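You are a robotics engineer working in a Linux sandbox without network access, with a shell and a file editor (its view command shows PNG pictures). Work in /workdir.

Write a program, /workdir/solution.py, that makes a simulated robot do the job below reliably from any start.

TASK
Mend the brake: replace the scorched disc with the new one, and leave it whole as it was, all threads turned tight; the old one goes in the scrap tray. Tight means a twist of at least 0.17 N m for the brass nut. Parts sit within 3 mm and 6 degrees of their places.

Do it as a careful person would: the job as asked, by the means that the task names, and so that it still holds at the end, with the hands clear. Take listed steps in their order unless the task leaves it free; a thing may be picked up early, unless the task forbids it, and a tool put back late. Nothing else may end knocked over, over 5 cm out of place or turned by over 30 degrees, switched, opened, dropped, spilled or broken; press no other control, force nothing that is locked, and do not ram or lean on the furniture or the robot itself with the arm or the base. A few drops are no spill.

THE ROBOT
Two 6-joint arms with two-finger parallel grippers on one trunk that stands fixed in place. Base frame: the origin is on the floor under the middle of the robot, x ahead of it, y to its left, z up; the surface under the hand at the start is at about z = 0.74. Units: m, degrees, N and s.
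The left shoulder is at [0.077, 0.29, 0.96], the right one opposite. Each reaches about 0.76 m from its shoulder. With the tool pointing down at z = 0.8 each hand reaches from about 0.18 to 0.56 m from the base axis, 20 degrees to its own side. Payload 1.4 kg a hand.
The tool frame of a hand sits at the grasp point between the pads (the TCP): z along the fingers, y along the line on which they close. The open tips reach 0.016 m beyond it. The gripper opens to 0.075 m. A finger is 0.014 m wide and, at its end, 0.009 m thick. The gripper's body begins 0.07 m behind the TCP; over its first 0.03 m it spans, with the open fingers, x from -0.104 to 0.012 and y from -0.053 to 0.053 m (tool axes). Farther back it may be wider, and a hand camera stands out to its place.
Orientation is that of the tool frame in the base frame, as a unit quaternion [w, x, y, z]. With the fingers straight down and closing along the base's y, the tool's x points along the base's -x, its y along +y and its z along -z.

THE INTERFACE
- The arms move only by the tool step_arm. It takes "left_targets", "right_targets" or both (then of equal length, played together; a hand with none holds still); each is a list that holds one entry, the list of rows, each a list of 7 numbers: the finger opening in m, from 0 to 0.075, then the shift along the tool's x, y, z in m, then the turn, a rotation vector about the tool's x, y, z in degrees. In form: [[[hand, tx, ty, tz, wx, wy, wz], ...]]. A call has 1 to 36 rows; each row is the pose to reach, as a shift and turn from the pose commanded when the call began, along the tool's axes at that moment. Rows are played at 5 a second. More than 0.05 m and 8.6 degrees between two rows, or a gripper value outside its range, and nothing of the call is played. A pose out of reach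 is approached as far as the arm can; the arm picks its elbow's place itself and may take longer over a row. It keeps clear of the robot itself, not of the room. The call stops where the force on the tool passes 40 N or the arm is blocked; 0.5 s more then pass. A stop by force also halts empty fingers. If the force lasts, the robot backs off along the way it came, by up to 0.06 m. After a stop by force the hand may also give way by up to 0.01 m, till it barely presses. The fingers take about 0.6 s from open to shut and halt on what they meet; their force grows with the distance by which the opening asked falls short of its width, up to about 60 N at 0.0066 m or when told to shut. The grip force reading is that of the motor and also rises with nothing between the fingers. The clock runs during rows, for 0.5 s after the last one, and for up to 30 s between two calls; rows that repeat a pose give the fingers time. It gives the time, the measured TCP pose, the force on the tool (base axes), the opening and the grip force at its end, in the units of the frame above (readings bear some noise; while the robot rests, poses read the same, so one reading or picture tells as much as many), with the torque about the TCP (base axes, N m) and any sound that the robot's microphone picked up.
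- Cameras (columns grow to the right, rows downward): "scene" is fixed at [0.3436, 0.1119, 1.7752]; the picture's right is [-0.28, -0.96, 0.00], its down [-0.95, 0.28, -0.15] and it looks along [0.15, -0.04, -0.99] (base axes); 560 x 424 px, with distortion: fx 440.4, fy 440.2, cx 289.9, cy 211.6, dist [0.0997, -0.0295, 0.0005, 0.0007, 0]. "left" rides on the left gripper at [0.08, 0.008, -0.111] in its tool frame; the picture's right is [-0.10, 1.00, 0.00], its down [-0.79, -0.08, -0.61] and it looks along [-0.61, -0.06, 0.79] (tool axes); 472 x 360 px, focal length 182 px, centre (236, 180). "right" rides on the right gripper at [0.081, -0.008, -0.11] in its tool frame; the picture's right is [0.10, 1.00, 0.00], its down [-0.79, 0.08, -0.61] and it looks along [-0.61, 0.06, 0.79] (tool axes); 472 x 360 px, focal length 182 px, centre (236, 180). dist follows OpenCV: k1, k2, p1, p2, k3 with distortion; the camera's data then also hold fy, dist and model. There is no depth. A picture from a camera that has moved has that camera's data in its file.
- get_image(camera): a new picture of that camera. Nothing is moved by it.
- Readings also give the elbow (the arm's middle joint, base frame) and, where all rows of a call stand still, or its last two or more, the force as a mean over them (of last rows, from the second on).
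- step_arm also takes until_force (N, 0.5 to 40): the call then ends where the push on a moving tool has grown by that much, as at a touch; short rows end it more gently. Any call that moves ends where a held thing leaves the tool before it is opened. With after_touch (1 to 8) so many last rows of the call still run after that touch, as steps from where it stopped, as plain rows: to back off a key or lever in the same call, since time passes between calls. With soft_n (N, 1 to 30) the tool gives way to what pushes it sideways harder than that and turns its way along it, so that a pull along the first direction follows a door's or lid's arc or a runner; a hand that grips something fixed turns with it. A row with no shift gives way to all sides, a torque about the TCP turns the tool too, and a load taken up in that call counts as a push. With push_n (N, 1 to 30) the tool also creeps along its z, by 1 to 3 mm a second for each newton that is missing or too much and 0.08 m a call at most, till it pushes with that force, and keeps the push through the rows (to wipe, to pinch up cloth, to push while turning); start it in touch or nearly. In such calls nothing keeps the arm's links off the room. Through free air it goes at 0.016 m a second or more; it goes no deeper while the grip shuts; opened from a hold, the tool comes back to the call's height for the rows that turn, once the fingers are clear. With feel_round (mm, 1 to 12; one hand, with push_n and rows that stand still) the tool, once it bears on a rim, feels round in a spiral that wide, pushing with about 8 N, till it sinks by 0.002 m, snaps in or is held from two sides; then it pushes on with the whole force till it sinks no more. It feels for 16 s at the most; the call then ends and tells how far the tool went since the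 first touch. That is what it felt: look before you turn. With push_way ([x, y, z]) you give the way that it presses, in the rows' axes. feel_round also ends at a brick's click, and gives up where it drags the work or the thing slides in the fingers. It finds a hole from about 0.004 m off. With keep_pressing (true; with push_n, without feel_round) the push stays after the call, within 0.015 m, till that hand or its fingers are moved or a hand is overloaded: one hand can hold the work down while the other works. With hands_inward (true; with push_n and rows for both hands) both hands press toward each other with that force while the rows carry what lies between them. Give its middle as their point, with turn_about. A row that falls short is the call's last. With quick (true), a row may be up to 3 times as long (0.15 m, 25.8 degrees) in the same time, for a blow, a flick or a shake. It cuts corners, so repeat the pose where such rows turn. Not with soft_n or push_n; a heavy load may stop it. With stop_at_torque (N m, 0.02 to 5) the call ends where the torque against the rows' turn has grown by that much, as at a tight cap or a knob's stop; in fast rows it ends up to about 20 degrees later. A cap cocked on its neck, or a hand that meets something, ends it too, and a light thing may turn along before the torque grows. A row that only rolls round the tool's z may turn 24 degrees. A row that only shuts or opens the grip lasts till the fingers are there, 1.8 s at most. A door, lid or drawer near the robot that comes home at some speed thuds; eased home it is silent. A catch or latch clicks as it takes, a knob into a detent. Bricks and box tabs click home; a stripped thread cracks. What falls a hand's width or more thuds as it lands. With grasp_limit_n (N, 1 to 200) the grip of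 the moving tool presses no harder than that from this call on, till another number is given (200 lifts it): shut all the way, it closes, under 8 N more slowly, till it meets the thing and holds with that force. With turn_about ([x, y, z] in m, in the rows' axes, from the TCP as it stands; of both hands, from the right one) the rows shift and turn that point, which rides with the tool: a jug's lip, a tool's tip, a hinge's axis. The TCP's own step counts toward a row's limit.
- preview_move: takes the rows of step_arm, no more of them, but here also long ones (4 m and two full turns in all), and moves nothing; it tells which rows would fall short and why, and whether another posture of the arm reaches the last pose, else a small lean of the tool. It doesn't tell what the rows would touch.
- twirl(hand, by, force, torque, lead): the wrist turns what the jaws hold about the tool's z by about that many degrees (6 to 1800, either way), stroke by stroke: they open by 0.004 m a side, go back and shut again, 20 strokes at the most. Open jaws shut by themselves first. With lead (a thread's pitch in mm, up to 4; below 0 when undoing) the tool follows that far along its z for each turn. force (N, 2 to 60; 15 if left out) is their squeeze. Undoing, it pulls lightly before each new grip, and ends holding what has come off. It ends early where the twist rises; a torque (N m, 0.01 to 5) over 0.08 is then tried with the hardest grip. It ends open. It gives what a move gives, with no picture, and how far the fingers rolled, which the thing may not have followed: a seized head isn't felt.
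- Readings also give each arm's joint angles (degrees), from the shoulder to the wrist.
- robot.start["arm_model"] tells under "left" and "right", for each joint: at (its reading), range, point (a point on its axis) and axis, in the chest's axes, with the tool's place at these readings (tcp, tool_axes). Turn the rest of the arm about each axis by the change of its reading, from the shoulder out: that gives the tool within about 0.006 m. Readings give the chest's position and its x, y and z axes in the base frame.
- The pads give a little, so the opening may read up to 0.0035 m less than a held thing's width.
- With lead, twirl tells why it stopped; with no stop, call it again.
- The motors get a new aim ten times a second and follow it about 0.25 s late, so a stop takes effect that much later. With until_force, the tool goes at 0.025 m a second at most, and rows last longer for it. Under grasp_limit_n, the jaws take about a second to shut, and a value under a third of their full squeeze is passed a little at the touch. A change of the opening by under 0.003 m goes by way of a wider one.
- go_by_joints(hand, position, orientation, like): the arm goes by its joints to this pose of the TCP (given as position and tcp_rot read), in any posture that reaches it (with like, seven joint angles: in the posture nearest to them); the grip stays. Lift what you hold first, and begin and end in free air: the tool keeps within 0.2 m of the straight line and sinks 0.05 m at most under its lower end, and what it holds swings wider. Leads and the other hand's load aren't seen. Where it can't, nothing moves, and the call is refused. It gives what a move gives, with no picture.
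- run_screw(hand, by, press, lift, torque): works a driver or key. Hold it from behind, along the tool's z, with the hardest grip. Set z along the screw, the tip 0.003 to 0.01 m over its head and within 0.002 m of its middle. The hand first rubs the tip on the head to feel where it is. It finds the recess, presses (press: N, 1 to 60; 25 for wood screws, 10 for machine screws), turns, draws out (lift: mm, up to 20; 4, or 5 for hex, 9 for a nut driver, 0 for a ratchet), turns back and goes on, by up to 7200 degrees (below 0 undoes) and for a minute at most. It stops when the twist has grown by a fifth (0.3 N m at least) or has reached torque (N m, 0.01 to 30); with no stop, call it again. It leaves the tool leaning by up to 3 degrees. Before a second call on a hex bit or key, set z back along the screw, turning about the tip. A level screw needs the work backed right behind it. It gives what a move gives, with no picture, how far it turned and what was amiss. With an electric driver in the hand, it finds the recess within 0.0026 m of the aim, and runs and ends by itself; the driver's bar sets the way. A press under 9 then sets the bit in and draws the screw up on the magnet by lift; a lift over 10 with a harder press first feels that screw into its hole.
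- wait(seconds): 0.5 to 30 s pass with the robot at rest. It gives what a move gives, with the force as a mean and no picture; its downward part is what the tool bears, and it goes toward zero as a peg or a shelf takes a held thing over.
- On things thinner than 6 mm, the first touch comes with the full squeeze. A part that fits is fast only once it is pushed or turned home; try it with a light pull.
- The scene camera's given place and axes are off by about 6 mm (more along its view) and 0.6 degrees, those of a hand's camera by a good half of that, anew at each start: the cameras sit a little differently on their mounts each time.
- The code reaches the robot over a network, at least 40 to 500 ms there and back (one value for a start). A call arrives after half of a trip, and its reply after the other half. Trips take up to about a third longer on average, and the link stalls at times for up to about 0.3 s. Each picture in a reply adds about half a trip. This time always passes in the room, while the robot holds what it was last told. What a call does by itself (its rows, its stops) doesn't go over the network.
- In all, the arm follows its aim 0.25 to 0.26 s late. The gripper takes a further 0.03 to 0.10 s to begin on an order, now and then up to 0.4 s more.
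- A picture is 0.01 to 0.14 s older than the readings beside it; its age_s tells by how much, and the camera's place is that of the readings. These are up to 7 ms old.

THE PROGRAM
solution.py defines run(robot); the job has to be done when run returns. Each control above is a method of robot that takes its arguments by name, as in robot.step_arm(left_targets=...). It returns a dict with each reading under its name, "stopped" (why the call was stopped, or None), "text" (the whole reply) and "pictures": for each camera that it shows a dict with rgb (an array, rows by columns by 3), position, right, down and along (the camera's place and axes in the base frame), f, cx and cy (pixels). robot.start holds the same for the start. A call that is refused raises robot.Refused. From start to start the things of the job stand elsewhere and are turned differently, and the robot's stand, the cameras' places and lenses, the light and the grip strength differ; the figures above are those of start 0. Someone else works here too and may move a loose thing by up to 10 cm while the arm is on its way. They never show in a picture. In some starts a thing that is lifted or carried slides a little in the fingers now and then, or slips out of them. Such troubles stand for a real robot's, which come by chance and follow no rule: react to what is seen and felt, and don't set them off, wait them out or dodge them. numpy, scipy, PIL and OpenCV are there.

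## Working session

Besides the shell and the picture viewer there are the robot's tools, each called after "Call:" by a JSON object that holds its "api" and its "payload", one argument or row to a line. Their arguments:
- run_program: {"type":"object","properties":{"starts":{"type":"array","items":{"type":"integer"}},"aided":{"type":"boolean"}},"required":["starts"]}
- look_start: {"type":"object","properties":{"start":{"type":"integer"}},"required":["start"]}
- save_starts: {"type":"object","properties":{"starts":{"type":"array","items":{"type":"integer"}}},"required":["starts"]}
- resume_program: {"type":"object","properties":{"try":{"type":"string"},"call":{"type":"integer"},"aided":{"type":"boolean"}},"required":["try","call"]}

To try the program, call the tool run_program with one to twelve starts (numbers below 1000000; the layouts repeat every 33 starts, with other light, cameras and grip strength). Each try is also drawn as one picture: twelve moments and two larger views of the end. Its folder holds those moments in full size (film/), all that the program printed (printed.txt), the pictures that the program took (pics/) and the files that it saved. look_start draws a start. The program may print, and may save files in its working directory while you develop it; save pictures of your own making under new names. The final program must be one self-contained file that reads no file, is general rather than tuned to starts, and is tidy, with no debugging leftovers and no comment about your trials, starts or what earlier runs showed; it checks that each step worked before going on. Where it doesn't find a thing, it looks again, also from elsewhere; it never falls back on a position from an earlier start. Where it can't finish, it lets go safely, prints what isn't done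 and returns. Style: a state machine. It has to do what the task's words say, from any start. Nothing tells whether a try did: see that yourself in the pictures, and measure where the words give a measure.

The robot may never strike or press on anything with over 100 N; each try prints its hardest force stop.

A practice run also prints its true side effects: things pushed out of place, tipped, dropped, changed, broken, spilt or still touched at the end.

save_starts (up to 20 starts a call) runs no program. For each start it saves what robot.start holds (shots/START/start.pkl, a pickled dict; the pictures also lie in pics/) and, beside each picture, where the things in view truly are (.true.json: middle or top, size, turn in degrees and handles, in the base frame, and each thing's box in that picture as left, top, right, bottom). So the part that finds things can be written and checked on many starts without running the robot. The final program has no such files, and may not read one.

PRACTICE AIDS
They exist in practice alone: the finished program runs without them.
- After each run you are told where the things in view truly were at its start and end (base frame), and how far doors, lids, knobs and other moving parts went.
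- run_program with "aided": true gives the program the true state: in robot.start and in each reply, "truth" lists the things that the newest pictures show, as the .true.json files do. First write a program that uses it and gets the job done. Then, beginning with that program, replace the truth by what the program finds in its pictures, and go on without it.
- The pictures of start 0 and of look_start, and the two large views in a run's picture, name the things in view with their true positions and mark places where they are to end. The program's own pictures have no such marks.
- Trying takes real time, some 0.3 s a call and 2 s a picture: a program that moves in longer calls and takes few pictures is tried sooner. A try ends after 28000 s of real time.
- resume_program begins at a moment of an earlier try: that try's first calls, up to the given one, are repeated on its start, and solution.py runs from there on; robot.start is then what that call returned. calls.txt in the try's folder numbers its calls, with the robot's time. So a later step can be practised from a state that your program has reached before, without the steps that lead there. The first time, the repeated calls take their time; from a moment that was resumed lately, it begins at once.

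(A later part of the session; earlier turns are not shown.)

```bash
cd /workdir && ls src dev && wc -l src/*.py && cat src/a_head.py src/b_*.py src/c_*.py
```

```text
dev:
base.py
base2.py
build.sh
core.py
e1.py
e10.py
e2.py
e3.py
e4.py
e4b.py
e5.py
e6.py
e7.py
e8.py
e9.py
fit0.py
jt.py
kin.py
lay.py
log.py
mkset.py
mock.py
mont.py
ov.py
ovl.py
plot.py
replay.py
seg.sh
sub.py
t1.py
t2.py
t3.py
t4.py
t5.py
t6.py
t7.py
t_b.py
t_c.py
t_disc.py
t_err.py
t_gain.py
t_gam.py
t_gam2.py
t_lag.py
t_lag2.py
t_lag3.py
t_lag4.py
t_lag5.py
t_lag6.py
t_lag7.py
t_mod.py
t_pull.py
t_q.py
t_reach.py
t_reach2.py
t_set.py
t_tray.py
t_tray2.py
t_tray3.py
t_tray4.py
t_tray5.py
t_trim.py
views.py
x_stat.py
x_survey.py
x_trim.py

src:
a_head.py
b_vision.py
c_arm.py
d_parts.py
e_bench.py
f_hand.py
g_nuts.py
h_job.py
   95 src/a_head.py
  249 src/b_vision.py
  251 src/c_arm.py
   88 src/d_parts.py
  149 src/e_bench.py
  275 src/f_hand.py
  145 src/g_nuts.py
  184 src/h_job.py
 1436 total
"""Mend the joint brake: swap the scorched disc for the new one and close the brake again.

The hand cameras are the measuring tools. Things are spotted by their colour and measured by fitting
their outlines; the same outlines calibrate the arms. A state machine picks each step from where the
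parts are, so a step that goes wrong is cleared up and then taken again.
"""
import itertools
import re
from collections import Counter
from dataclasses import dataclass

import cv2
import numpy as np
from scipy.optimize import least_squares
from scipy.spatial.transform import Rotation

UP = np.array([0.0, 0.0, 1.0])
TABLE = 0.74


class Trouble(Exception):
    """A step that could not be brought to its end."""


def turn(vector):
    """Rotation matrix of a rotation vector in degrees."""
    return Rotation.from_rotvec(np.asarray(vector, float), degrees=True).as_matrix()


def turn_of(matrix):
    """Rotation vector, in degrees, of a rotation matrix."""
    return Rotation.from_matrix(matrix).as_rotvec(degrees=True)


def heading(degrees):
    return np.array([np.cos(np.radians(degrees)), np.sin(np.radians(degrees)), 0.0])


def bearing(vector):
    return float(np.degrees(np.arctan2(vector[1], vector[0])))


def wrap(degrees, period=360.0):
    return (degrees + period / 2) % period - period / 2


def norm(vector):
    return float(np.linalg.norm(vector))


def apart(a, b):
    """The distance between two points, seen from above."""
    return norm(a[:2] - b[:2])


def at_height(point, z):
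    return np.array([point[0], point[1], z])


class Pose:
    """A place p and axes r (as columns)."""

    def __init__(self, p=(0, 0, 0), r=np.eye(3)):
        self.p, self.r = np.array(p, float), np.array(r, float)

    def __matmul__(self, other):
        return Pose(self.p + self.r @ other.p, self.r @ other.r)

    def inverse(self):
        return Pose(-self.r.T @ self.p, self.r.T)

    def apply(self, points):
        return np.asarray(points) @ self.r.T + self.p

    def shifted(self, shift):
        return Pose(self.p + shift, self.r)

    def nudged(self, step, pivot=None):
        """Turned by step[3:] (degrees) about the pivot, then shifted by step[:3]."""
        pivot, r = self.p if pivot is None else pivot, turn(step[3:])
        return Pose(pivot + r @ (self.p - pivot) + step[:3], r @ self.r)

    def step_to(self, other):
        return np.r_[other.p - self.p, turn_of(other.r @ self.r.T)]

    def yaw(self):
        return bearing(self.r[:, 1]) - 90

    def tilt(self):
        return float(np.degrees(np.arccos(np.clip(self.r[2, 2], -1, 1))))


def standing(point, yaw=0.0, tilt=0.0):
    """The pose of a thing at the point; its top leans back against its yaw by the tilt."""
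    return Pose(point, turn(UP * yaw) @ turn([0, -tilt, 0]))


# ---------------------------------------------------------------- seeing

FINGER = np.array([[7, 15.9, -35], [7, 11.7, -25], [7, 7.4, -15], [7, 5.7, -8], [7, 4.3, 0], [7, 2.9, 8],
                   [7, 1.5, 14.3], [7, 0, 14.3], [-5, 0, 14.3], [-12, 0, 7], [-20, 0, -3.2],
                   [-35, 0, -27.3], [-50, 0, -48.2]]) / 1000
OPPONENTS = np.float32([[30, 60, 10], [90, -120, 30], [35, 75, -110]])
CELL = 0.002
GRID = np.stack(np.broadcast_arrays(np.arange(0.18, 0.82, CELL)[:, None], np.arange(-0.46, 0.56, CELL), 0.0), -1)


def picture_pose(picture):
    return Pose(picture["position"], turn(turn_of(np.array([picture[k] for k in ("right", "down", "along")]).T)))


class Shape:
    """The edges and the upright solid cylinders (x, y, radius, foot, top) of a thing.

    An edge is a point, its tangent, and the side from which it shows (zero if from all).
    The contrast tells how much light, red and yellow count in finding the edges in a picture.
    """

    contrast = (1.0, 1.5, 1.5)

    def __init__(self, points=np.zeros((0, 3)), tangents=np.zeros((0, 3)), sides=0, solids=(), walls=()):
        self.points, self.tangents, self.sides = points, tangents, sides + 0 * points
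        self.solids, self.walls = list(solids), list(walls)

    def __add__(self, other):
        return Shape(np.vstack([self.points, other.points]), np.vstack([self.tangents, other.tangents]),
                     np.vstack([self.sides, other.sides]), self.solids + other.solids, self.walls + other.walls)

    def shifted(self, shift):
        step = np.array([shift[0], shift[1], 0, shift[2], shift[2]])
        return Shape(self.points + shift, self.tangents, self.sides, [s + step for s in self.solids],
                     [w + step for w in self.walls])

    def hides(self, points, eye):
        """Which of the points lie behind this thing's solids."""
        ray, hidden = eye - points, np.zeros(len(points), bool)
        a, rise = (ray[:, :2] ** 2).sum(1) + 1e-12, np.where(np.abs(ray[:, 2]) < 1e-9, 1e-9, ray[:, 2])
        for x, y, radius, foot, top in self.solids:
            out = points[:, :2] - [x, y]
            b = (out * ray[:, :2]).sum(1)
            k = b * b - a * ((out * out).sum(1) - (radius - 3e-4) ** 2)
            root = np.sqrt(np.maximum(k, 0))
            u, v = (foot + 2e-4 - points[:, 2]) / rise, (top - 2e-4 - points[:, 2]) / rise
            enter = np.maximum(np.maximum((-b - root) / a, np.minimum(u, v)), 0)
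            leave = np.minimum(np.minimum((-b + root) / a, np.maximum(u, v)), 1)
            hidden |= (k > 0) & (leave > enter)
        return hidden

    def outline(self, eye):
        """The edges seen from the eye, with the walls' silhouettes."""
        showing = ((eye - self.points) * self.sides).sum(1) >= 0
        points, tangents = [self.points[showing]], [self.tangents[showing]]
        for x, y, radius, foot, top in self.walls:
            out, heights = eye - [x, y, eye[2]], np.arange(foot + 0.001, top, 0.0018)[:, None] * UP
            half = np.degrees(np.arccos(min(radius / max(norm(out), 1e-6), 1)))
            for way in (-1, 1):
                points.append([x, y, 0] + radius * heading(bearing(out) + way * half) + heights)
                tangents.append(UP + 0 * heights)
        points, tangents = np.vstack(points), np.vstack(tangents)
        seen = ~self.hides(points, eye)
        return points[seen], tangents[seen]


def ring(radius, z, gap=0.002):
    angles = np.linspace(0, 2 * np.pi, max(12, int(2 * np.pi * radius / gap)), endpoint=False)
    c, s = np.cos(angles), np.sin(angles)
    return Shape(np.c_[radius * c, radius * s, 0 * c + z], np.c_[-s, c, 0 * c])


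def solid(radius, foot, top, wall=False):
    cylinder = np.array([0, 0, radius, foot, top])
    return Shape(solids=[cylinder], walls=[cylinder] if wall else [])


def polyline(corners, gap=0.002):
    shape = Shape()
    for a, b in zip(corners[:-1], corners[1:]):
        count = max(2, int(norm(b - a) / gap))
        shape += Shape(a + (np.arange(count)[:, None] + 0.5) / count * (b - a),
                       np.tile((b - a) / norm(b - a), (count, 1)))
    return shape


def finger_outlines(opening):
    finger = FINGER + [0, opening / 2, 0]
    return finger, finger * [1, -1, 1]


def share_within(plan, known, inner, outer):
    """For each cell of a plan, the share of the known cells in a ring round it that are set."""
    steps = np.arange(-int(outer / CELL), int(outer / CELL) + 1) * CELL
    distance = np.hypot(steps[:, None], steps)
    kernel = np.float32((distance >= inner) & (distance <= outer))
    total, count = (cv2.filter2D(layer, -1, kernel / kernel.sum()) for layer in (plan * known, known))
    return total / np.maximum(count, 0.45)


class View:
    """A hand camera's picture, with the camera's pose and a gain that evens out dull and crisp cameras."""

    def __init__(self, picture, pose, gain=1.0):
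        self.pose, self.focal, self.gain = pose, picture["f"], gain
        self.centre = np.array([picture["cx"], picture["cy"]]) - 0.5
        rgb = picture["rgb"].astype(np.float32) / 255
        self.lab = cv2.cvtColor(rgb, cv2.COLOR_RGB2Lab)
        self.light = cv2.GaussianBlur(rgb ** 2.2 @ OPPONENTS.T, (0, 0), 0.6)
        self.covered = np.zeros(self.lab.shape[:2], np.uint8)

    def project(self, points, camera=None):
        camera = self.pose if camera is None else camera
        local = (points - camera.p) @ camera.r
        return local[..., :2] / np.maximum(local[..., 2:], 1e-3) * self.focal + self.centre

    def slid(self, point, lift, over=0.0):
        """The point, lifted so that what is that far over it stays on its line of sight."""
        ray = point + UP * over - self.pose.p
        return point + ray * lift / ray[2]

    def cover(self, pixels, margin):
        """Leave out the polygon with these corners."""
        corners = [np.round(pixels).astype(np.int32)]
        cv2.fillPoly(self.covered, corners, 1)
        cv2.polylines(self.covered, corners, True, 1, 2 * margin)

    def cover_gripper(self, mount, opening):
        """Leave out the pixels that the hand's own fingers and body fill."""
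        for finger in finger_outlines(opening):
            root = finger[0] + np.array([0, np.sign(finger[0, 1]) * 0.012, -0.02])
            self.cover(self.project(np.vstack([root, finger, [0.007, finger[-1, 1], -0.07]]), mount), 2)
        self.covered[int(self.project(np.array([0.007, 0, -0.056]), mount)[1]) - 2:] = 1

    def cover_thing(self, shape, pose):
        self.cover(cv2.convexHull(np.float32(self.project(pose.apply(shape.points))))[:, 0], 2)

    def paints(self):
        """Masks of the colours on the bench, judged against the blue table and the grey gripper."""
        lab = cv2.GaussianBlur(self.lab, (0, 0), 1.0)
        light, tint = lab[..., 0], lab[..., 1:] / (lab[..., :1] + 16)
        lit = tint[(light > 30) & (self.covered == 0)]
        table = np.median(lit[lit[:, 1] <= np.percentile(lit[:, 1], 25)], 0)
        contrast = np.clip(norm(table - np.median(tint[-85:-15, 195:275], (0, 1))), 0.055, 0.11)
        red, yellow = np.moveaxis((tint - table) / contrast, -1, 0)
        blue = (np.hypot(red, yellow) < 0.65) & (light > 20)
        busy = np.sqrt((np.square(np.gradient(lab, axis=(0, 1)))).sum((0, 3))) / (light + 16)
        plain = blue & (busy < 0.011 + 2 * np.median(busy[blue]))
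        return {"blue": blue, "table": plain, "any": ~plain,
                "yellow": (yellow > 2.6) & (red > -0.15 * yellow) & (red < 0.5 * yellow) & (light > 22),
                "green": (yellow > 1.8) & (red < -0.2 * yellow),
                "red": (red > 2.8) & (red > 0.7 * yellow)}

    def from_above(self, z, *masks):
        """The masks laid out on the grid at the height z, and last the cells that this view shows."""
        pixels = np.float32(self.project(GRID + UP * z))
        near = np.linalg.norm(GRID + UP * z - self.pose.p, axis=2) < 3.2 * (self.pose.p[2] - z)
        return [cv2.remap(np.float32(mask), pixels, None, cv2.INTER_LINEAR) * near
                for mask in (*masks, self.covered == 0)]

    def spots(self, paint, radius, height):
        """Places, best first, where a patch of that paint and size stands with bare table round it."""
        paints, blur = self.paints(), 0.006 + 0.6 * height
        patch, table, known = self.from_above(TABLE + height / 2, paints[paint], paints["table"])
        score = (share_within(patch, known, 0, radius)
                 * share_within(table, known, radius + blur, radius + blur + 0.014))
        places = []
        while score.max() > 0.33 and len(places) < 5:
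            distance = np.linalg.norm(GRID - GRID.reshape(-1, 3)[score.argmax()], axis=2)
            peak = (distance < radius + blur) & (score > 0.9 * score.max())
            places.append(at_height(GRID[peak].mean(0), TABLE))
            score[distance < 1.5 * radius + blur] = 0
        return places

    def shows(self, pixels):
        height, width = self.covered.shape
        u, v = np.round(pixels[..., 0]).astype(int), np.round(pixels[..., 1]).astype(int)
        inside = (u > 2) & (u < width - 3) & (v > 2) & (v < height - 3)
        return inside & (self.covered[v.clip(0, height - 1), u.clip(0, width - 1)] == 0)

    def edges(self, pixels, normals, reach, contrast):
        """For each pixel, the offset along its normal of the likeliest edge, and that edge's steepness.

        Edges are found in linear light, where the lens's blur doesn't shift them toward their dark side.
        """
        along, across = np.arange(-reach - 0.75, reach + 0.76, 0.25), normals[:, ::-1] * [-1, 1]
        profile = 0
        for side in (-0.8, 0, 0.8):
            grid = (pixels[:, None] + along[:, None] * normals[:, None] + side * across[:, None]).astype(np.float32)
            profile = profile + cv2.remap(self.light, grid, None, cv2.INTER_CUBIC, borderMode=cv2.BORDER_REPLICATE)
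        slope, along = np.linalg.norm((profile[:, 4:] - profile[:, :-4]) * contrast, axis=2) / 3, along[2:-2]
        a, b, c = slope[:, :-2], slope[:, 1:-1], slope[:, 2:]
        steep = b * self.gain / 2.2 * np.maximum(profile[:, 3:-3, 0] / 300, 0.01) ** (1 / 2.2 - 1)
        score = ((b >= c) & (b > a)) * steep / (steep + 4) * np.exp(-0.5 * (along[1:-1] / (0.8 * reach)) ** 2)
        best = np.arange(len(pixels)), score.argmax(1)
        a, b, c = a[best], b[best], c[best]
        offset = along[1:-1][best[1]] + 0.25 * np.clip(0.5 * (a - c) / np.minimum(a - 2 * b + c, -1e-6), -1, 1)
        return offset, (score[best] > 0) * steep[best]

    def visible(self, shape, camera):
        """A shape's edge points in sight, with their pixels and normals."""
        points, tangents = shape.outline(camera.p)
        pixels = self.project(points, camera)
        keep = self.shows(pixels)
        points, pixels = points[keep], pixels[keep]
        way = self.project(points + 1e-4 * tangents[keep], camera) - pixels
        return points, pixels, way[:, ::-1] * [1, -1] / (np.linalg.norm(way, axis=1)[:, None] + 1e-12)

    def fit(self, shape, guess, spread, pivot, reaches=(6, 5, 4, 3, 2, 1.5, 1.5)):
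        """Fit a shape's pose to the edges; spread is the guess's doubt (mm, then degrees about the pivot).

        Returns the share of its outline that lies on edges, and the pose.
        """
        spread, x, pose = np.array(spread) * [0.001, 0.001, 0.001, 1, 1, 1], np.zeros(6), guess
< truncated lines 399-404 >
...self.edges(pixels, normals, reach, shape.contrast)
            strength = steepness ** 2 / (steepness ** 2 + 16)
            moved = [self.project(guess.nudged(x + step, pivot).apply(points)) for step in np.diag(tiny)]
            slopes = np.stack([((m - pixels) * normals).sum(1) for m in moved], 1) * (spread / tiny)
            step = np.zeros(6)
            for scale in (0.6, 0.35, 0.2, 0.2, 0.2):
                miss = offset - slopes @ step
                weight = strength / (1 + (miss / (scale * reach)) ** 2) / max(0.8, 0.5 * reach) ** 2
                step = np.linalg.solve(slopes.T @ (slopes * weight[:, None]) + np.eye(6),
                                       slopes.T @ (weight * offset) - x / spread)
            x = x + step * spread
            pose = guess.nudged(x, pivot)
        return float(np.mean(strength * np.exp(-0.5 * ((offset - slopes @ step) / 0.5) ** 2))), pose

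    def best_fit(self, shape, guesses, spread, lift):
        """The best of the fits from these guesses, each pivoting that far above its foot."""
        return max((self.fit(shape, guess, spread, guess.p + UP * lift) for guess in guesses),
                   key=lambda fit: fit[0], default=(0.0, None))


def fit_camera(picture, mount, opening):
    """The camera's true pose on the hand and its gain, from the fingers' outline in its picture."""
    view, fingers = View(picture, mount), finger_outlines(opening)
    hand = view.fit(polyline(fingers[0]) + polyline(fingers[1]), Pose(), [2.5] * 3 + [0.25] * 3, mount.p,
                    (9, 8, 6, 5, 4, 3, 2, 1.5))[1]
    mount = hand.inverse() @ mount
    _, pixels, normals = view.visible(polyline(fingers[0][:8]) + polyline(fingers[1][:8]), mount)
    return mount, 22 / np.clip(np.median(view.edges(pixels, normals, 2, (1, 0, 0))[1]), 11, 27)


# ---------------------------------------------------------------- the arms

FINGERTIP = np.array([0.0, 0.0, 0.016])


def pinch(point, yaw, pitch):
    """The tool pose with the fingers on both sides of the point and their lowest corners level with it.

    They close level and across the yaw, and point down, leaning toward the yaw by the pitch.
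    """
    axes, slope = standing(point, yaw, pitch).r @ np.diag([-1.0, 1.0, -1.0]), abs(np.sin(np.radians(pitch)))
    along = min(0.007, 0.0029 / max(slope, 1e-6))
    return Pose(point + UP * along * slope - axes @ (FINGERTIP + [np.sign(pitch) * (0.007 - along), 0, 0]), axes)


class Link:
    """The robot and its newest readings."""

    def __init__(self, robot):
        self.robot, self.readings, self.text = robot, robot.start, ""

    def call(self, name, **arguments):
        reply = getattr(self.robot, name)(**arguments)
        if "left_position" in reply:
            self.readings, self.text = reply, reply["text"].lower()
        return reply


class Arm:
    """One arm: its kinematics, its calibration, and moves that make up for the joints' friction."""

    JOINTS = [0, 1, 3, 4, 5, 6]
    SCATTER = np.array([0.15, 0.3, 0.5, 0.4, 0.2, 0.2])
    STIFFNESS = np.array([80.0, 80.0, 80.0, 10.0, 10.0, 10.0])
    SLOWNESS = np.array([0, 0, 0, 0.9, 0.9, 0.9])
    PLAY = np.array([0.14, 0.0, 0.0, 0.0, 0.0, 0.0])

    def __init__(self, link, side):
        start, model = link.robot.start, link.robot.start["arm_model"][side]
        chest = Pose(start["chest position"], np.array(start["chest axes"]).T)
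        self.link, self.side = link, side
        self.zero = np.array(model["at"])[self.JOINTS]
        self.limits = np.array(model["range"])[self.JOINTS]
        self.points = chest.apply(np.array(model["point"])[self.JOINTS])
        self.axes = np.array(model["axis"])[self.JOINTS] @ chest.r.T
        self.axes /= np.linalg.norm(self.axes, axis=1)[:, None]
        self.home = chest @ Pose(model["tcp"], turn(turn_of(np.array(model["tool_axes"]).T)))
        self.offsets, self.sag, self.calibrated = np.zeros(6), 0.0, False
        self.play, self.slack = self.PLAY.copy(), np.zeros(6)
        self.opening = 0.075
        self.q = self.read()
        self.command, self.doubt = self.q.copy(), np.full(6, 0.2 ** 2)
        picture = start["pictures"][side]
        mount = self.chain(self.q).inverse() @ picture_pose(picture)
        self.mount, self.gain = fit_camera(picture, mount, self.width())

    def chain(self, q, jacobian=False):
        """The tool's pose at joint angles q, as the motors would read it."""
        r, t, axes, points = np.eye(3), np.zeros(3), [], []
        for axis, point, step in zip(self.axes, self.points, turn(self.axes * (q - self.zero)[:, None])):
            axes.append(r @ axis)
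            points.append(r @ point + t)
            t, r = t + r @ (point - step @ point), r @ step
        pose = Pose(t, r) @ self.home
        if not jacobian:
            return pose
        return pose, np.vstack([np.radians(np.cross(axes, pose.p - points)).T, np.transpose(axes)])

    def reading(self, name):
        return np.array(self.link.readings[f"{self.side}_{name}"])

    def width(self):
        return float(self.reading("opening"))

    def read(self):
        """Joint angles, sharpened by the finer reading of the tool's place."""
        q = self.reading("joint angles")[self.JOINTS]
        pose, jacobian = self.chain(q, True)
        j, miss = jacobian[:3], self.reading("position") - pose.p
        return q + j.T @ np.linalg.solve(j @ j.T + np.eye(3) * 2.5e-5, miss)

    def tool(self):
        """Where the tool truly is."""
        return self.chain(self.q + self.offsets - self.slack * self.play).shifted(-UP * self.sag)

    def azimuth(self, point):
        return bearing(point - self.points[0])

    def radius(self, point):
        return apart(point, self.points[0])

    def look(self):
        picture = self.link.call("get_image", camera=self.side)["pictures"][self.side]
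        view = View(picture, self.tool() @ self.mount, self.gain)
        view.cover_gripper(self.mount, self.width())
        return view

    def solve(self, goal, seed):
        """Joint angles that bring the tool truly to the goal, or None."""
        q, goal = seed + self.offsets, goal.shifted(UP * self.sag)
        scale = np.array([1, 1, 1, 0.003, 0.003, 0.003])
        for _ in range(40):
            pose, jacobian = self.chain(q, True)
            miss, jacobian = pose.step_to(goal) * scale, jacobian * scale[:, None]
            if norm(miss) < 2e-5:
                q = q - self.offsets
                inside = np.all(q > self.limits[:, 0] + 1) and np.all(q < self.limits[:, 1] - 1)
                return q if inside else None
            step = np.linalg.solve(jacobian.T @ jacobian + 1e-9 * np.eye(6), jacobian.T @ miss)
            q += step / max(1.0, np.abs(step).max() / 15)
            q[2] = max(q[2], 20.0)
        return None

    def reaches(self, goal, elbow=40.0):
        """Whether the goal can be had with a bent elbow and room to spare in every joint."""
        q = self.solve(goal, np.array([self.azimuth(goal.p) * self.axes[0][2], 40.0, 70.0, 50.0, 90.0, 0.0]))
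        return q is not None and q[2] > elbow and bool(np.all(np.abs(q - self.limits.mean(1))
                                                              < np.ptp(self.limits, axis=1) / 2 - 6))

    def path(self, poses):
        """Joint angles for a run of true poses; those on the way are drawn in if they lie out of reach."""
        run = [self.q]
        for pose in poses:
            backs = [0] if pose is poses[-1] else np.arange(0, 0.04, 0.005)
            tries = (self.solve(pose.shifted(-back * heading(self.azimuth(pose.p))), run[-1]) for back in backs)
            run.append(next((q for q in tries if q is not None), None))
            if run[-1] is None:
                raise Trouble(f"the {self.side} arm does not reach {np.round(pose.p, 3)}")
        return run[1:]

    @staticmethod
    def friction(q):
        """By how many degrees each joint trails its aim; the shoulder's friction grows with its load."""
        return np.array([0.32, 0.76 + 0.95 * abs(np.sin(np.radians(q[1]))), 0.78, 0.66, 0.62, 0.55])

    def lead(self, run, force=None):
        """Commands for a run of joint angles: each joint is led by its friction, its play and the force wanted."""
        link, slack, commands = self.q - self.slack * self.play, self.slack.copy(), []
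        lag = np.clip(self.command - self.q, -self.friction(self.q), self.friction(self.q))
        for goal in run:
            way = np.where(np.abs(goal - link) > 0.04, np.sign(goal - link), 0.0)
            link = np.where(way != 0, goal, link)
            slack = np.where(way != 0, way, slack)
            lag = np.where(way != 0, way * self.friction(goal), lag)
            commands.append(link + slack * self.play + lag + self.strain(goal, force))
        return list(commands + np.diff(np.array(run + run[-1:]), axis=0) * self.SLOWNESS)

    def strain(self, q, force):
        """How far the joints' aims must lie beyond q for the tool to push with that force."""
        if force is None:
            return 0.0
        return np.degrees(np.degrees(self.chain(q, True)[1][:3]).T @ force / self.STIFFNESS)

    def send(self, commands, opening, free=True, **options):
        """Play joint commands as rows; returns why the arm was stopped, or None."""
        limit, steps = np.array([0.047, 8.2]) * (2.5 if options.get("quick") else 1), []
        for before, command in zip([self.command] + commands, commands):
            step = self.chain(before).step_to(self.chain(command))
            parts = int(np.ceil(max(norm(step[:3]) / limit[0], norm(step[3:]) / limit[1], 1e-6)))
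            steps += [before + (command - before) * k / parts for k in range(1, parts + 1)]
        self.opening, stopped = opening, None
        while steps and not stopped:
            part, steps = steps[:36], steps[36:]
            origin = self.chain(self.command).inverse()
            rows = [[float(v) for v in (opening, *row.p, *turn_of(row.r))]
                    for row in (origin @ self.chain(command) for command in part)]
            stopped = self.link.call("step_arm", **{self.side + "_targets": [rows]}, **options)["stopped"]
            short = re.search(r"out of reach.*?row (\d+)", self.link.text)
            self.track(part[:int(short[1])] if short else part, free and not (steps or stopped or short))
            if stopped or short:
                lag = 0.0 if stopped else np.clip(self.command - self.q, -self.friction(self.q), self.friction(self.q))
                self.command, self.doubt, stopped = self.q + lag, self.doubt + 1.0, stopped or "out of reach"
        return stopped

    def track(self, commands, free):
        """Keep account of the joints' aims, which a stop leaves in doubt, and of the side where their play lies."""
        expected, travel = self.q, np.zeros(6)
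        for command in commands:
            step = np.clip(expected, command - self.friction(command), command + self.friction(command)) - expected
            self.slack = np.clip(self.slack + step / np.maximum(self.play, 0.05), -1, 1)
            travel = np.where(step * travel < 0, 0, travel) + step
            expected = expected + step
        self.q, self.command, self.doubt = self.read(), commands[-1], self.doubt + 0.015 ** 2
        if free:
            miss = (self.q - expected) * (np.abs(travel) > 0.8)
            gain = (miss != 0) * self.doubt / (self.doubt + self.SCATTER ** 2)
            surprise = np.maximum(np.abs((1 - gain) * miss) - 3 * self.SCATTER, 0)
            self.command, self.doubt = self.command + gain * miss, (1 - gain) * self.doubt + (0.2 * surprise) ** 2

    def facing(self, pose):
        """The yaw of a tool pose, counted so that the wrist never has to pass its stop."""
        return self.azimuth(pose.p) + wrap(pose.yaw() - self.azimuth(pose.p))

    def line(self, start, goal, pace):
        """Poses on the straight way to the goal."""
        swing = UP * (self.facing(goal) - self.facing(start))
        lean = turn_of(turn(-swing) @ goal.r @ start.r.T)
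        count = int(np.ceil(max(norm(goal.p - start.p) / pace, np.hypot(norm(swing), norm(lean)) / 7.0, 1e-6)))
        return [Pose(start.p + share * (goal.p - start.p), turn(share * swing) @ turn(share * lean) @ start.r)
                for share in np.arange(1, count + 1) / count]

    def follow(self, poses, opening=None, settle=3, force=None, **options):
        """Go along the poses, one to a row; a new opening is made first. Returns whether a twist stopped it."""
        commands = self.lead(self.path(poses), force)
        first = [] if opening in (None, self.opening) else [self.command]
        options.setdefault("free", force is None)
        stopped = self.send(first + commands + commands[-1:] * settle, opening if first else self.opening, **options)
        if stopped and not ("stop_at_torque" in options and "torque" in stopped):
            raise Trouble(f"the {self.side} arm was stopped: {stopped}")
        return bool(stopped)

    def move(self, *goals, pace=0.025, **options):
        """Go through the goals on straight lines."""
        poses = [self.tool()]
        for goal in goals:
            poses += self.line(poses[-1], goal, pace)
        return self.follow(poses[1:], **options)

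    def trim(self, goal, tolerance, tries=3):
        """Correct small errors in free air; returns what is left, as a share of the tolerance (2 mm in height)."""
        for left in range(tries, -1, -1):
            error = max(apart(self.tool().p, goal.p) / tolerance, abs(self.tool().p[2] - goal.p[2]) / 0.002)
            if error < 1 or not left:
                return error
            self.move(goal, settle=2)

    def grip(self, opening, force=None):
        """Open or shut the fingers where they are; returns their width."""
        self.send([self.command], opening, free=False, **({} if force is None else {"grasp_limit_n": force}))
        return self.width()

    def calibrate(self, sightings, thing):
        """Fit the joints' offsets to sightings (joints, slack, tool pose in its frame) of one standing thing.

        Returns that thing's pose and the sightings' mean miss in standard deviations.
        """
        spread = np.r_[0.3, 1.5, 1.5, 5, 4, 5, 0.03, 0.06, 1, 1, 100]
        noise = np.r_[0.0008, 0.0008, 0.0008, 0.25, 0.25, 0.25]
        prior = np.r_[np.zeros(7), self.PLAY[0], thing.p[:2], thing.yaw()]

        def misses(x):
            thing = standing([x[8], x[9], TABLE + x[6]], x[10])
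            return np.concatenate([self.chain(q + x[:6] - slack * np.r_[x[7], self.PLAY[1:]]).step_to(thing @ tool)
                                   / noise for q, slack, tool in sightings])

        x = least_squares(lambda x: np.r_[misses(x), (x - prior) / spread], prior, x_scale=spread,
                          loss="soft_l1", f_scale=2).x
        self.offsets, self.sag, self.play[0] = x[:6], x[6], np.clip(x[7], 0.05, 0.3)
        return standing([x[8], x[9], TABLE], x[10]), float(np.abs(misses(x)).mean())
```

```bash
cd /workdir && sed -n 214,226p src/b_vision.py; cat src/d_*.py src/e_*.py
```

```text
        Returns the share of its outline that lies on edges, and the pose.
        """
        spread, x, pose = np.array(spread) * [0.001, 0.001, 0.001, 1, 1, 1], np.zeros(6), guess
        tiny = np.r_[1e-5, 1e-5, 1e-5, 0.01, 0.01, 0.01]
        for reach in reaches:
            points, pixels, normals = self.visible(shape, pose.inverse() @ self.pose)
            if len(points) < max(12, 0.15 * len(shape.points)):
                return 0.0, pose
            offset, steepness = self.edges(pixels, normals, reach, shape.contrast)
            strength = steepness ** 2 / (steepness ** 2 + 16)
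            moved = [self.project(guess.nudged(x + step, pivot).apply(points)) for step in np.diag(tiny)]
            slopes = np.stack([((m - pixels) * normals).sum(1) for m in moved], 1) * (spread / tiny)
            step = np.zeros(6)


# ---------------------------------------------------------------- the things (heights from each one's underside)

STUDS = [0.039 * heading(120 * k) for k in range(3)]
BOSS_TOP, THREAD_LENGTH, THREAD_PITCH, TRAY_FLOOR, LYING_TILT = 0.057, 0.006, 0.001, 0.004, 71.0


def hexagon(flats, z):
    return polyline([flats / np.sqrt(3) * heading(30 + 60 * k) + UP * z for k in range(7)], 0.0015)


def tray_edge(half, z, outside, label=0.0):
    """A square with round corners that shows from outside (1) or inside (-1), less the part that a label takes."""
    points = [0.043 * np.sqrt(2) * heading(45 + 90 * k) + (half - 0.043) * heading(90 * k + angle) + UP * z
              for k in range(4) for angle in (0, 30, 60, 90)]
    edge = polyline(points + points[:1])
    keep = np.abs(edge.points[:, :2]).min(1) >= label
    return Shape(edge.points[keep], edge.tangents[keep], outside * np.cross(edge.tangents[keep], UP))


def at_studs(shape):
    return sum((shape.shifted(stud) for stud in STUDS), Shape())


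BODY = (solid(0.048, 0, 0.024, True) + solid(0.047, 0.024, 0.03) + ring(0.048, 0, 0.004) + ring(0.047, 0.03, 0.003)
        + at_studs(solid(0.005, 0.03, 0.039, True) + solid(0.003, 0.039, 0.053, True) + ring(0.005, 0.03)
                   + ring(0.003, 0.053)))
PLATE = (solid(0.047, 0, 0.006) + solid(0.02, 0.006, 0.018) + ring(0.047, 0.006, 0.003) + ring(0.047, 0, 0.004)
         + ring(0.02, 0.018, 0.003) + at_studs(ring(0.0029, 0.006)))
NUT = (solid(0.012, 0.014, 0.0258, True) + solid(0.007, 0, 0.014, True) + ring(0.01188, 0.02588, 0.0015)
       + ring(0.0033, 0.026) + ring(0.00688, 0.00012, 0.0015))
COLLAR = solid(0.013, 0.0002, 0.0098, True) + ring(0.01278, 0.00978, 0.0015) + ring(0.01278, 0.00022, 0.0015)
DISC = solid(0.028, 0, 0.009) + ring(0.0279, 0.0089) + ring(0.0279, 0.0001) + hexagon(0.0166, 0.009)
TRAY = solid(0.03, 0, 0.027) + tray_edge(0.0545, 0.0275, -1) + tray_edge(0.054, 0.005, 1, 0.032)
TRAY.contrast = (0.0, 0.0, 1.0)


@dataclass(eq=False)
class Thing:
    """Something on the bench. Symmetry is the turn after which it looks the same, or 0 if it is round."""

    name: str
    shape: Shape
    paint: str
    radius: float
    height: float
    symmetry: int
    pose: Pose = None
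    lying: bool = False
    astray: bool = False

    def resting(self, point=None, turned=0.0):
        """Its pose set straight: a guess for the next fit."""
        point = self.pose.p if point is None else point
        return standing(point, turned + (self.pose.yaw() if self.pose else 0), LYING_TILT * self.lying)

    def turns(self):
        return range(-self.symmetry // 2, self.symmetry // 2, 15) if self.symmetry else [0]


@dataclass(eq=False)
class Part(Thing):
    """A part of the brake, gripped across its width with the fingertips at the height grip_at.

    Its seat is in the brake's frame; it meets its guide at the height entry over that, and sits at rise.
    While it is in a hand, gripped is its pose there as it was taken, and held its pose there as last seen.
    """

    width: float = 0.0
    grip_at: float = 0.0
    squeeze: float = 0.0
    seat: np.ndarray = None
    entry: float = 0.0
    fitted: bool = True
    rise: float = 0.0
    tight: bool = True
    gripped: Pose = None
    held: Pose = None

    @property
    def opening(self):
        return min(self.width + 0.02, 0.071)

    def tool_for(self, point, yaw):
        """The tool pose, facing that yaw, that has this part standing at the point as it is held."""
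        tool = self.held.inverse()
        return standing(point, yaw - tool.yaw()) @ tool


class Bench:
    """What is known of the things on the bench, and the looking that keeps it true."""

    GOOD, FAIR = 0.43, 0.33

    def __init__(self):
        def disc(name, paint, fitted):
            return Part(name, DISC, paint, 0.028, 0.009, 60, width=0.056, grip_at=0.0017, squeeze=40,
                        seat=UP * 0.03, entry=0.009, fitted=fitted)

        self.brake = Thing("brake", BODY, "any", 0.048, 0.071, 120)
        self.tray = Thing("scrap tray", TRAY, "yellow", 0.06, 0.028, 90)
        self.old_disc, self.new_disc = disc("scorched disc", "any", True), disc("new disc", "green", False)
        self.collar = Part("collar", COLLAR, "red", 0.013, 0.01, 0, width=0.026, grip_at=0.0025, squeeze=50,
                           seat=UP * 0.039, entry=0.01)
        self.plate = Part("end plate", PLATE, "any", 0.047, 0.018, 120, width=0.04, grip_at=0.008, squeeze=55,
                          seat=UP * 0.039, entry=0.014)
        self.nuts = [Part("nut", NUT, "yellow", 0.012, 0.026, 0, width=0.024, grip_at=0.0135, squeeze=35,
                          seat=stud + UP * 0.045, entry=0.008) for stud in STUDS[::-1]]
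        self.parts = [self.old_disc, self.new_disc, self.collar, self.plate, *self.nuts]
        self.things = [self.brake, self.tray, *self.parts]
        self.brake.astray = self.tray.astray = self.new_disc.astray = True
        self.bare = np.zeros(GRID.shape[:2], bool)

    def shape(self, thing):
        if thing is not self.brake:
            return thing.shape
        return sum((part.shape.shifted(part.seat + UP * part.rise) for part in self.parts if part.fitted), BODY)

    def top(self, thing):
        return max(solid[4] for solid in self.shape(thing).solids)

    def seat(self, part, rise=0.0):
        return self.brake.pose.apply(part.seat + UP * rise)

    def place(self, part):
        return self.seat(part, part.rise) if part.fitted else part.pose.p

    def others(self, thing):
        """The other things known to stand on the table."""
        loose = [part for part in self.parts if not (part.fitted or part.held)]
        return [other for other in (self.brake, self.tray, *loose) if not other.astray and other is not thing]

    def scrapped(self):
        disc = self.old_disc
        return not (disc.fitted or disc.held or disc.astray) and apart(disc.pose.p, self.tray.pose.p) < 0.04

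    def spots(self, view, thing):
        """Places in the view where the thing may stand, apart from those that other things take."""
        return [spot for spot in view.spots(thing.paint, 0.85 * thing.radius, 0.8 * self.top(thing))
                if all(apart(spot, other.pose.p) > 0.8 * other.radius + 0.4 * thing.radius
                       for other in self.others(thing))]

    def see(self, view, thing, doubt=4.0):
        """Measure a thing near its last place, or else wherever the view shows it; False if it doesn't."""
        shape, spread = self.shape(thing), [doubt, doubt, 1.2, 0.5, 0.5, 0.75 * doubt if thing.symmetry else 0.01]
        last, top = thing.pose.p, self.top(thing)
        if abs(last[2] - TABLE) < 0.004:
            last = at_height(last, (last[2] + TABLE) / 2)
        turns = [0] if thing is self.brake else thing.turns()
        quality, pose = view.best_fit(shape, [thing.resting(last, turned) for turned in turns], spread, top)
        if quality < self.GOOD:
            places = [last] + [at_height(spot, last[2]) for spot in self.spots(view, thing)
                               if apart(spot, last) < 0.15][:2]
            guesses = [thing.resting(place, turned) for place in places for turned in thing.turns()]
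            rough = view.best_fit(shape, guesses, [10, 10, 1.2, 0.5, 0.5, 8 if thing.symmetry else 0.01], top)[1]
            second = view.best_fit(shape, [standing(at_height(rough.p, last[2]), rough.yaw(),
                                                    LYING_TILT * thing.lying)], spread, top)
            if second[0] > quality + 0.04:
                quality, pose = second
        if quality > self.FAIR:
            thing.pose = pose
        return quality > self.FAIR

    def discover(self, views, thing):
        """Look for a thing anywhere on the table, and take its place from the view that shows it best."""
        best, shape = self.GOOD, self.shape(thing)
        for view in views:
            for spot in self.spots(view, thing):
                quality, pose = self.rough_fit(view, thing, spot)
                quality *= min(1.0, 0.3 + view.shows(view.project(pose.apply(shape.points))).mean())
                if quality > best:
                    best, thing.astray = quality, False
                    thing.pose = standing(view.slid(pose.p, TABLE - pose.p[2], self.top(thing) / 2), pose.yaw())
        return best > self.GOOD

    def rough_fit(self, view, thing, spot):
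        """Fit a thing that stands somewhere near the spot, with little trust in the camera's pose."""
        shape, top, spread = self.shape(thing), self.top(thing), [8, 8, 8, 2.5, 2.5, 8 if thing.symmetry else 0.01]
        ahead = 0.15 * thing.radius * heading(bearing(spot - view.pose.p))
        guesses = [standing(view.slid(spot + way * ahead, lift, top / 2), turned)
                   for way, lift in ((-1, 0), (0, -0.012), (1, 0)) for turned in thing.turns()]
        quality, pose = view.best_fit(shape, guesses, spread, top)
        if quality > 0.15:
            guesses = [standing(view.slid(pose.p, TABLE + lift - pose.p[2], top / 2), pose.yaw())
                       for lift in (-0.02, -0.01, 0, 0.01)]
            pose = view.best_fit(shape, [pose] + guesses, spread, top)[1]
        return view.best_fit(shape, [pose], spread, top)

    def sits(self, view, part, rises):
        """How well the view shows a part over its seat at one of these heights, that height, and its tilt."""
        slack = (0.4, 0.01) if part in self.nuts else (1.0, 2.5)
        guesses = [self.brake.pose @ Pose(part.seat + UP * rise) for rise in rises]
        quality, pose = view.best_fit(part.shape, guesses, [slack[0], slack[0], 2, slack[1], slack[1], 0.01], 0)
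        pose = self.brake.pose.inverse() @ pose
        return quality, pose.p[2] - part.seat[2], pose.tilt()

    def note_bare_table(self, view, near=None):
        """Enter the view, all of it or just round a point, in the map of bare table; shadows don't spoil that."""
        paints = view.paints()
        table, blue, known = view.from_above(TABLE, paints["table"], paints["blue"])
        if near is not None:
            known *= np.linalg.norm(GRID - at_height(near, 0), axis=2) < 0.07
        self.bare = np.where(known > 0.99, (table > 0.5) | self.bare & (blue > 0.5), self.bare)

    def room(self, part):
        """For each cell, how much room there is to spare for setting the part down there."""
        bare = cv2.medianBlur(np.uint8(self.bare), 5)
        room = cv2.distanceTransform(np.pad(bare, 1), cv2.DIST_L2, 5)[1:-1, 1:-1] * CELL - 0.012
        for other in self.others(part):
            clearance = other.radius + (0.03 if other is self.brake else 0.014)
            room = np.minimum(room, np.linalg.norm(GRID - at_height(other.pose.p, 0), axis=2) - clearance)
        return room - part.radius

    def free_spot(self, part, near, arms):
        """The bare place nearest to the given one that these arms reach with ease."""
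        room = self.room(part)
        cost = np.linalg.norm(GRID - at_height(near, 0), axis=2) + 10.0 * (room < 0) + 4 * np.maximum(0.018 - room, 0)
        for arm in arms:
            radius = np.linalg.norm(GRID - at_height(arm.points[0], 0), axis=2)
            cost += 10.0 * ((radius < 0.29) | (radius > 0.555)) + np.maximum(radius - 0.5, 0)
        if cost.min() > 0.4:
            raise Trouble(f"there is no free place for the {part.name}")
        return at_height(GRID.reshape(-1, 3)[cost.argmin()], TABLE)

    def hand_is_clear(self, arm, tool, part):
        """Whether the open hand, with its camera, touches nothing else when it stands round the part."""
        corners = np.array(list(itertools.product((-1, 1), repeat=3)))
        bulk = tool.apply(np.vstack([arm.mount.p + [0.005, 0, -0.008] + 0.014 * corners,
                                     [[x, y, -0.07] for x in (-0.104, -0.046, 0.012) for y in (-0.053, 0, 0.053)]]))
        points = np.vstack([bulk, tool.apply(np.vstack(finger_outlines(part.opening)))])
        for other in self.others(part):
            under = apart(tool.apply(FINGERTIP), other.pose.p) < other.radius
            inside = np.linalg.norm(points[:, :2] - other.pose.p[:2], axis=1) < 1.1 * other.radius + 0.004
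            if not under and np.any(points[inside, 2] < TABLE + self.top(other) + 0.005):
                return False
        return bulk[:, 2].min() > TABLE + 0.006
```

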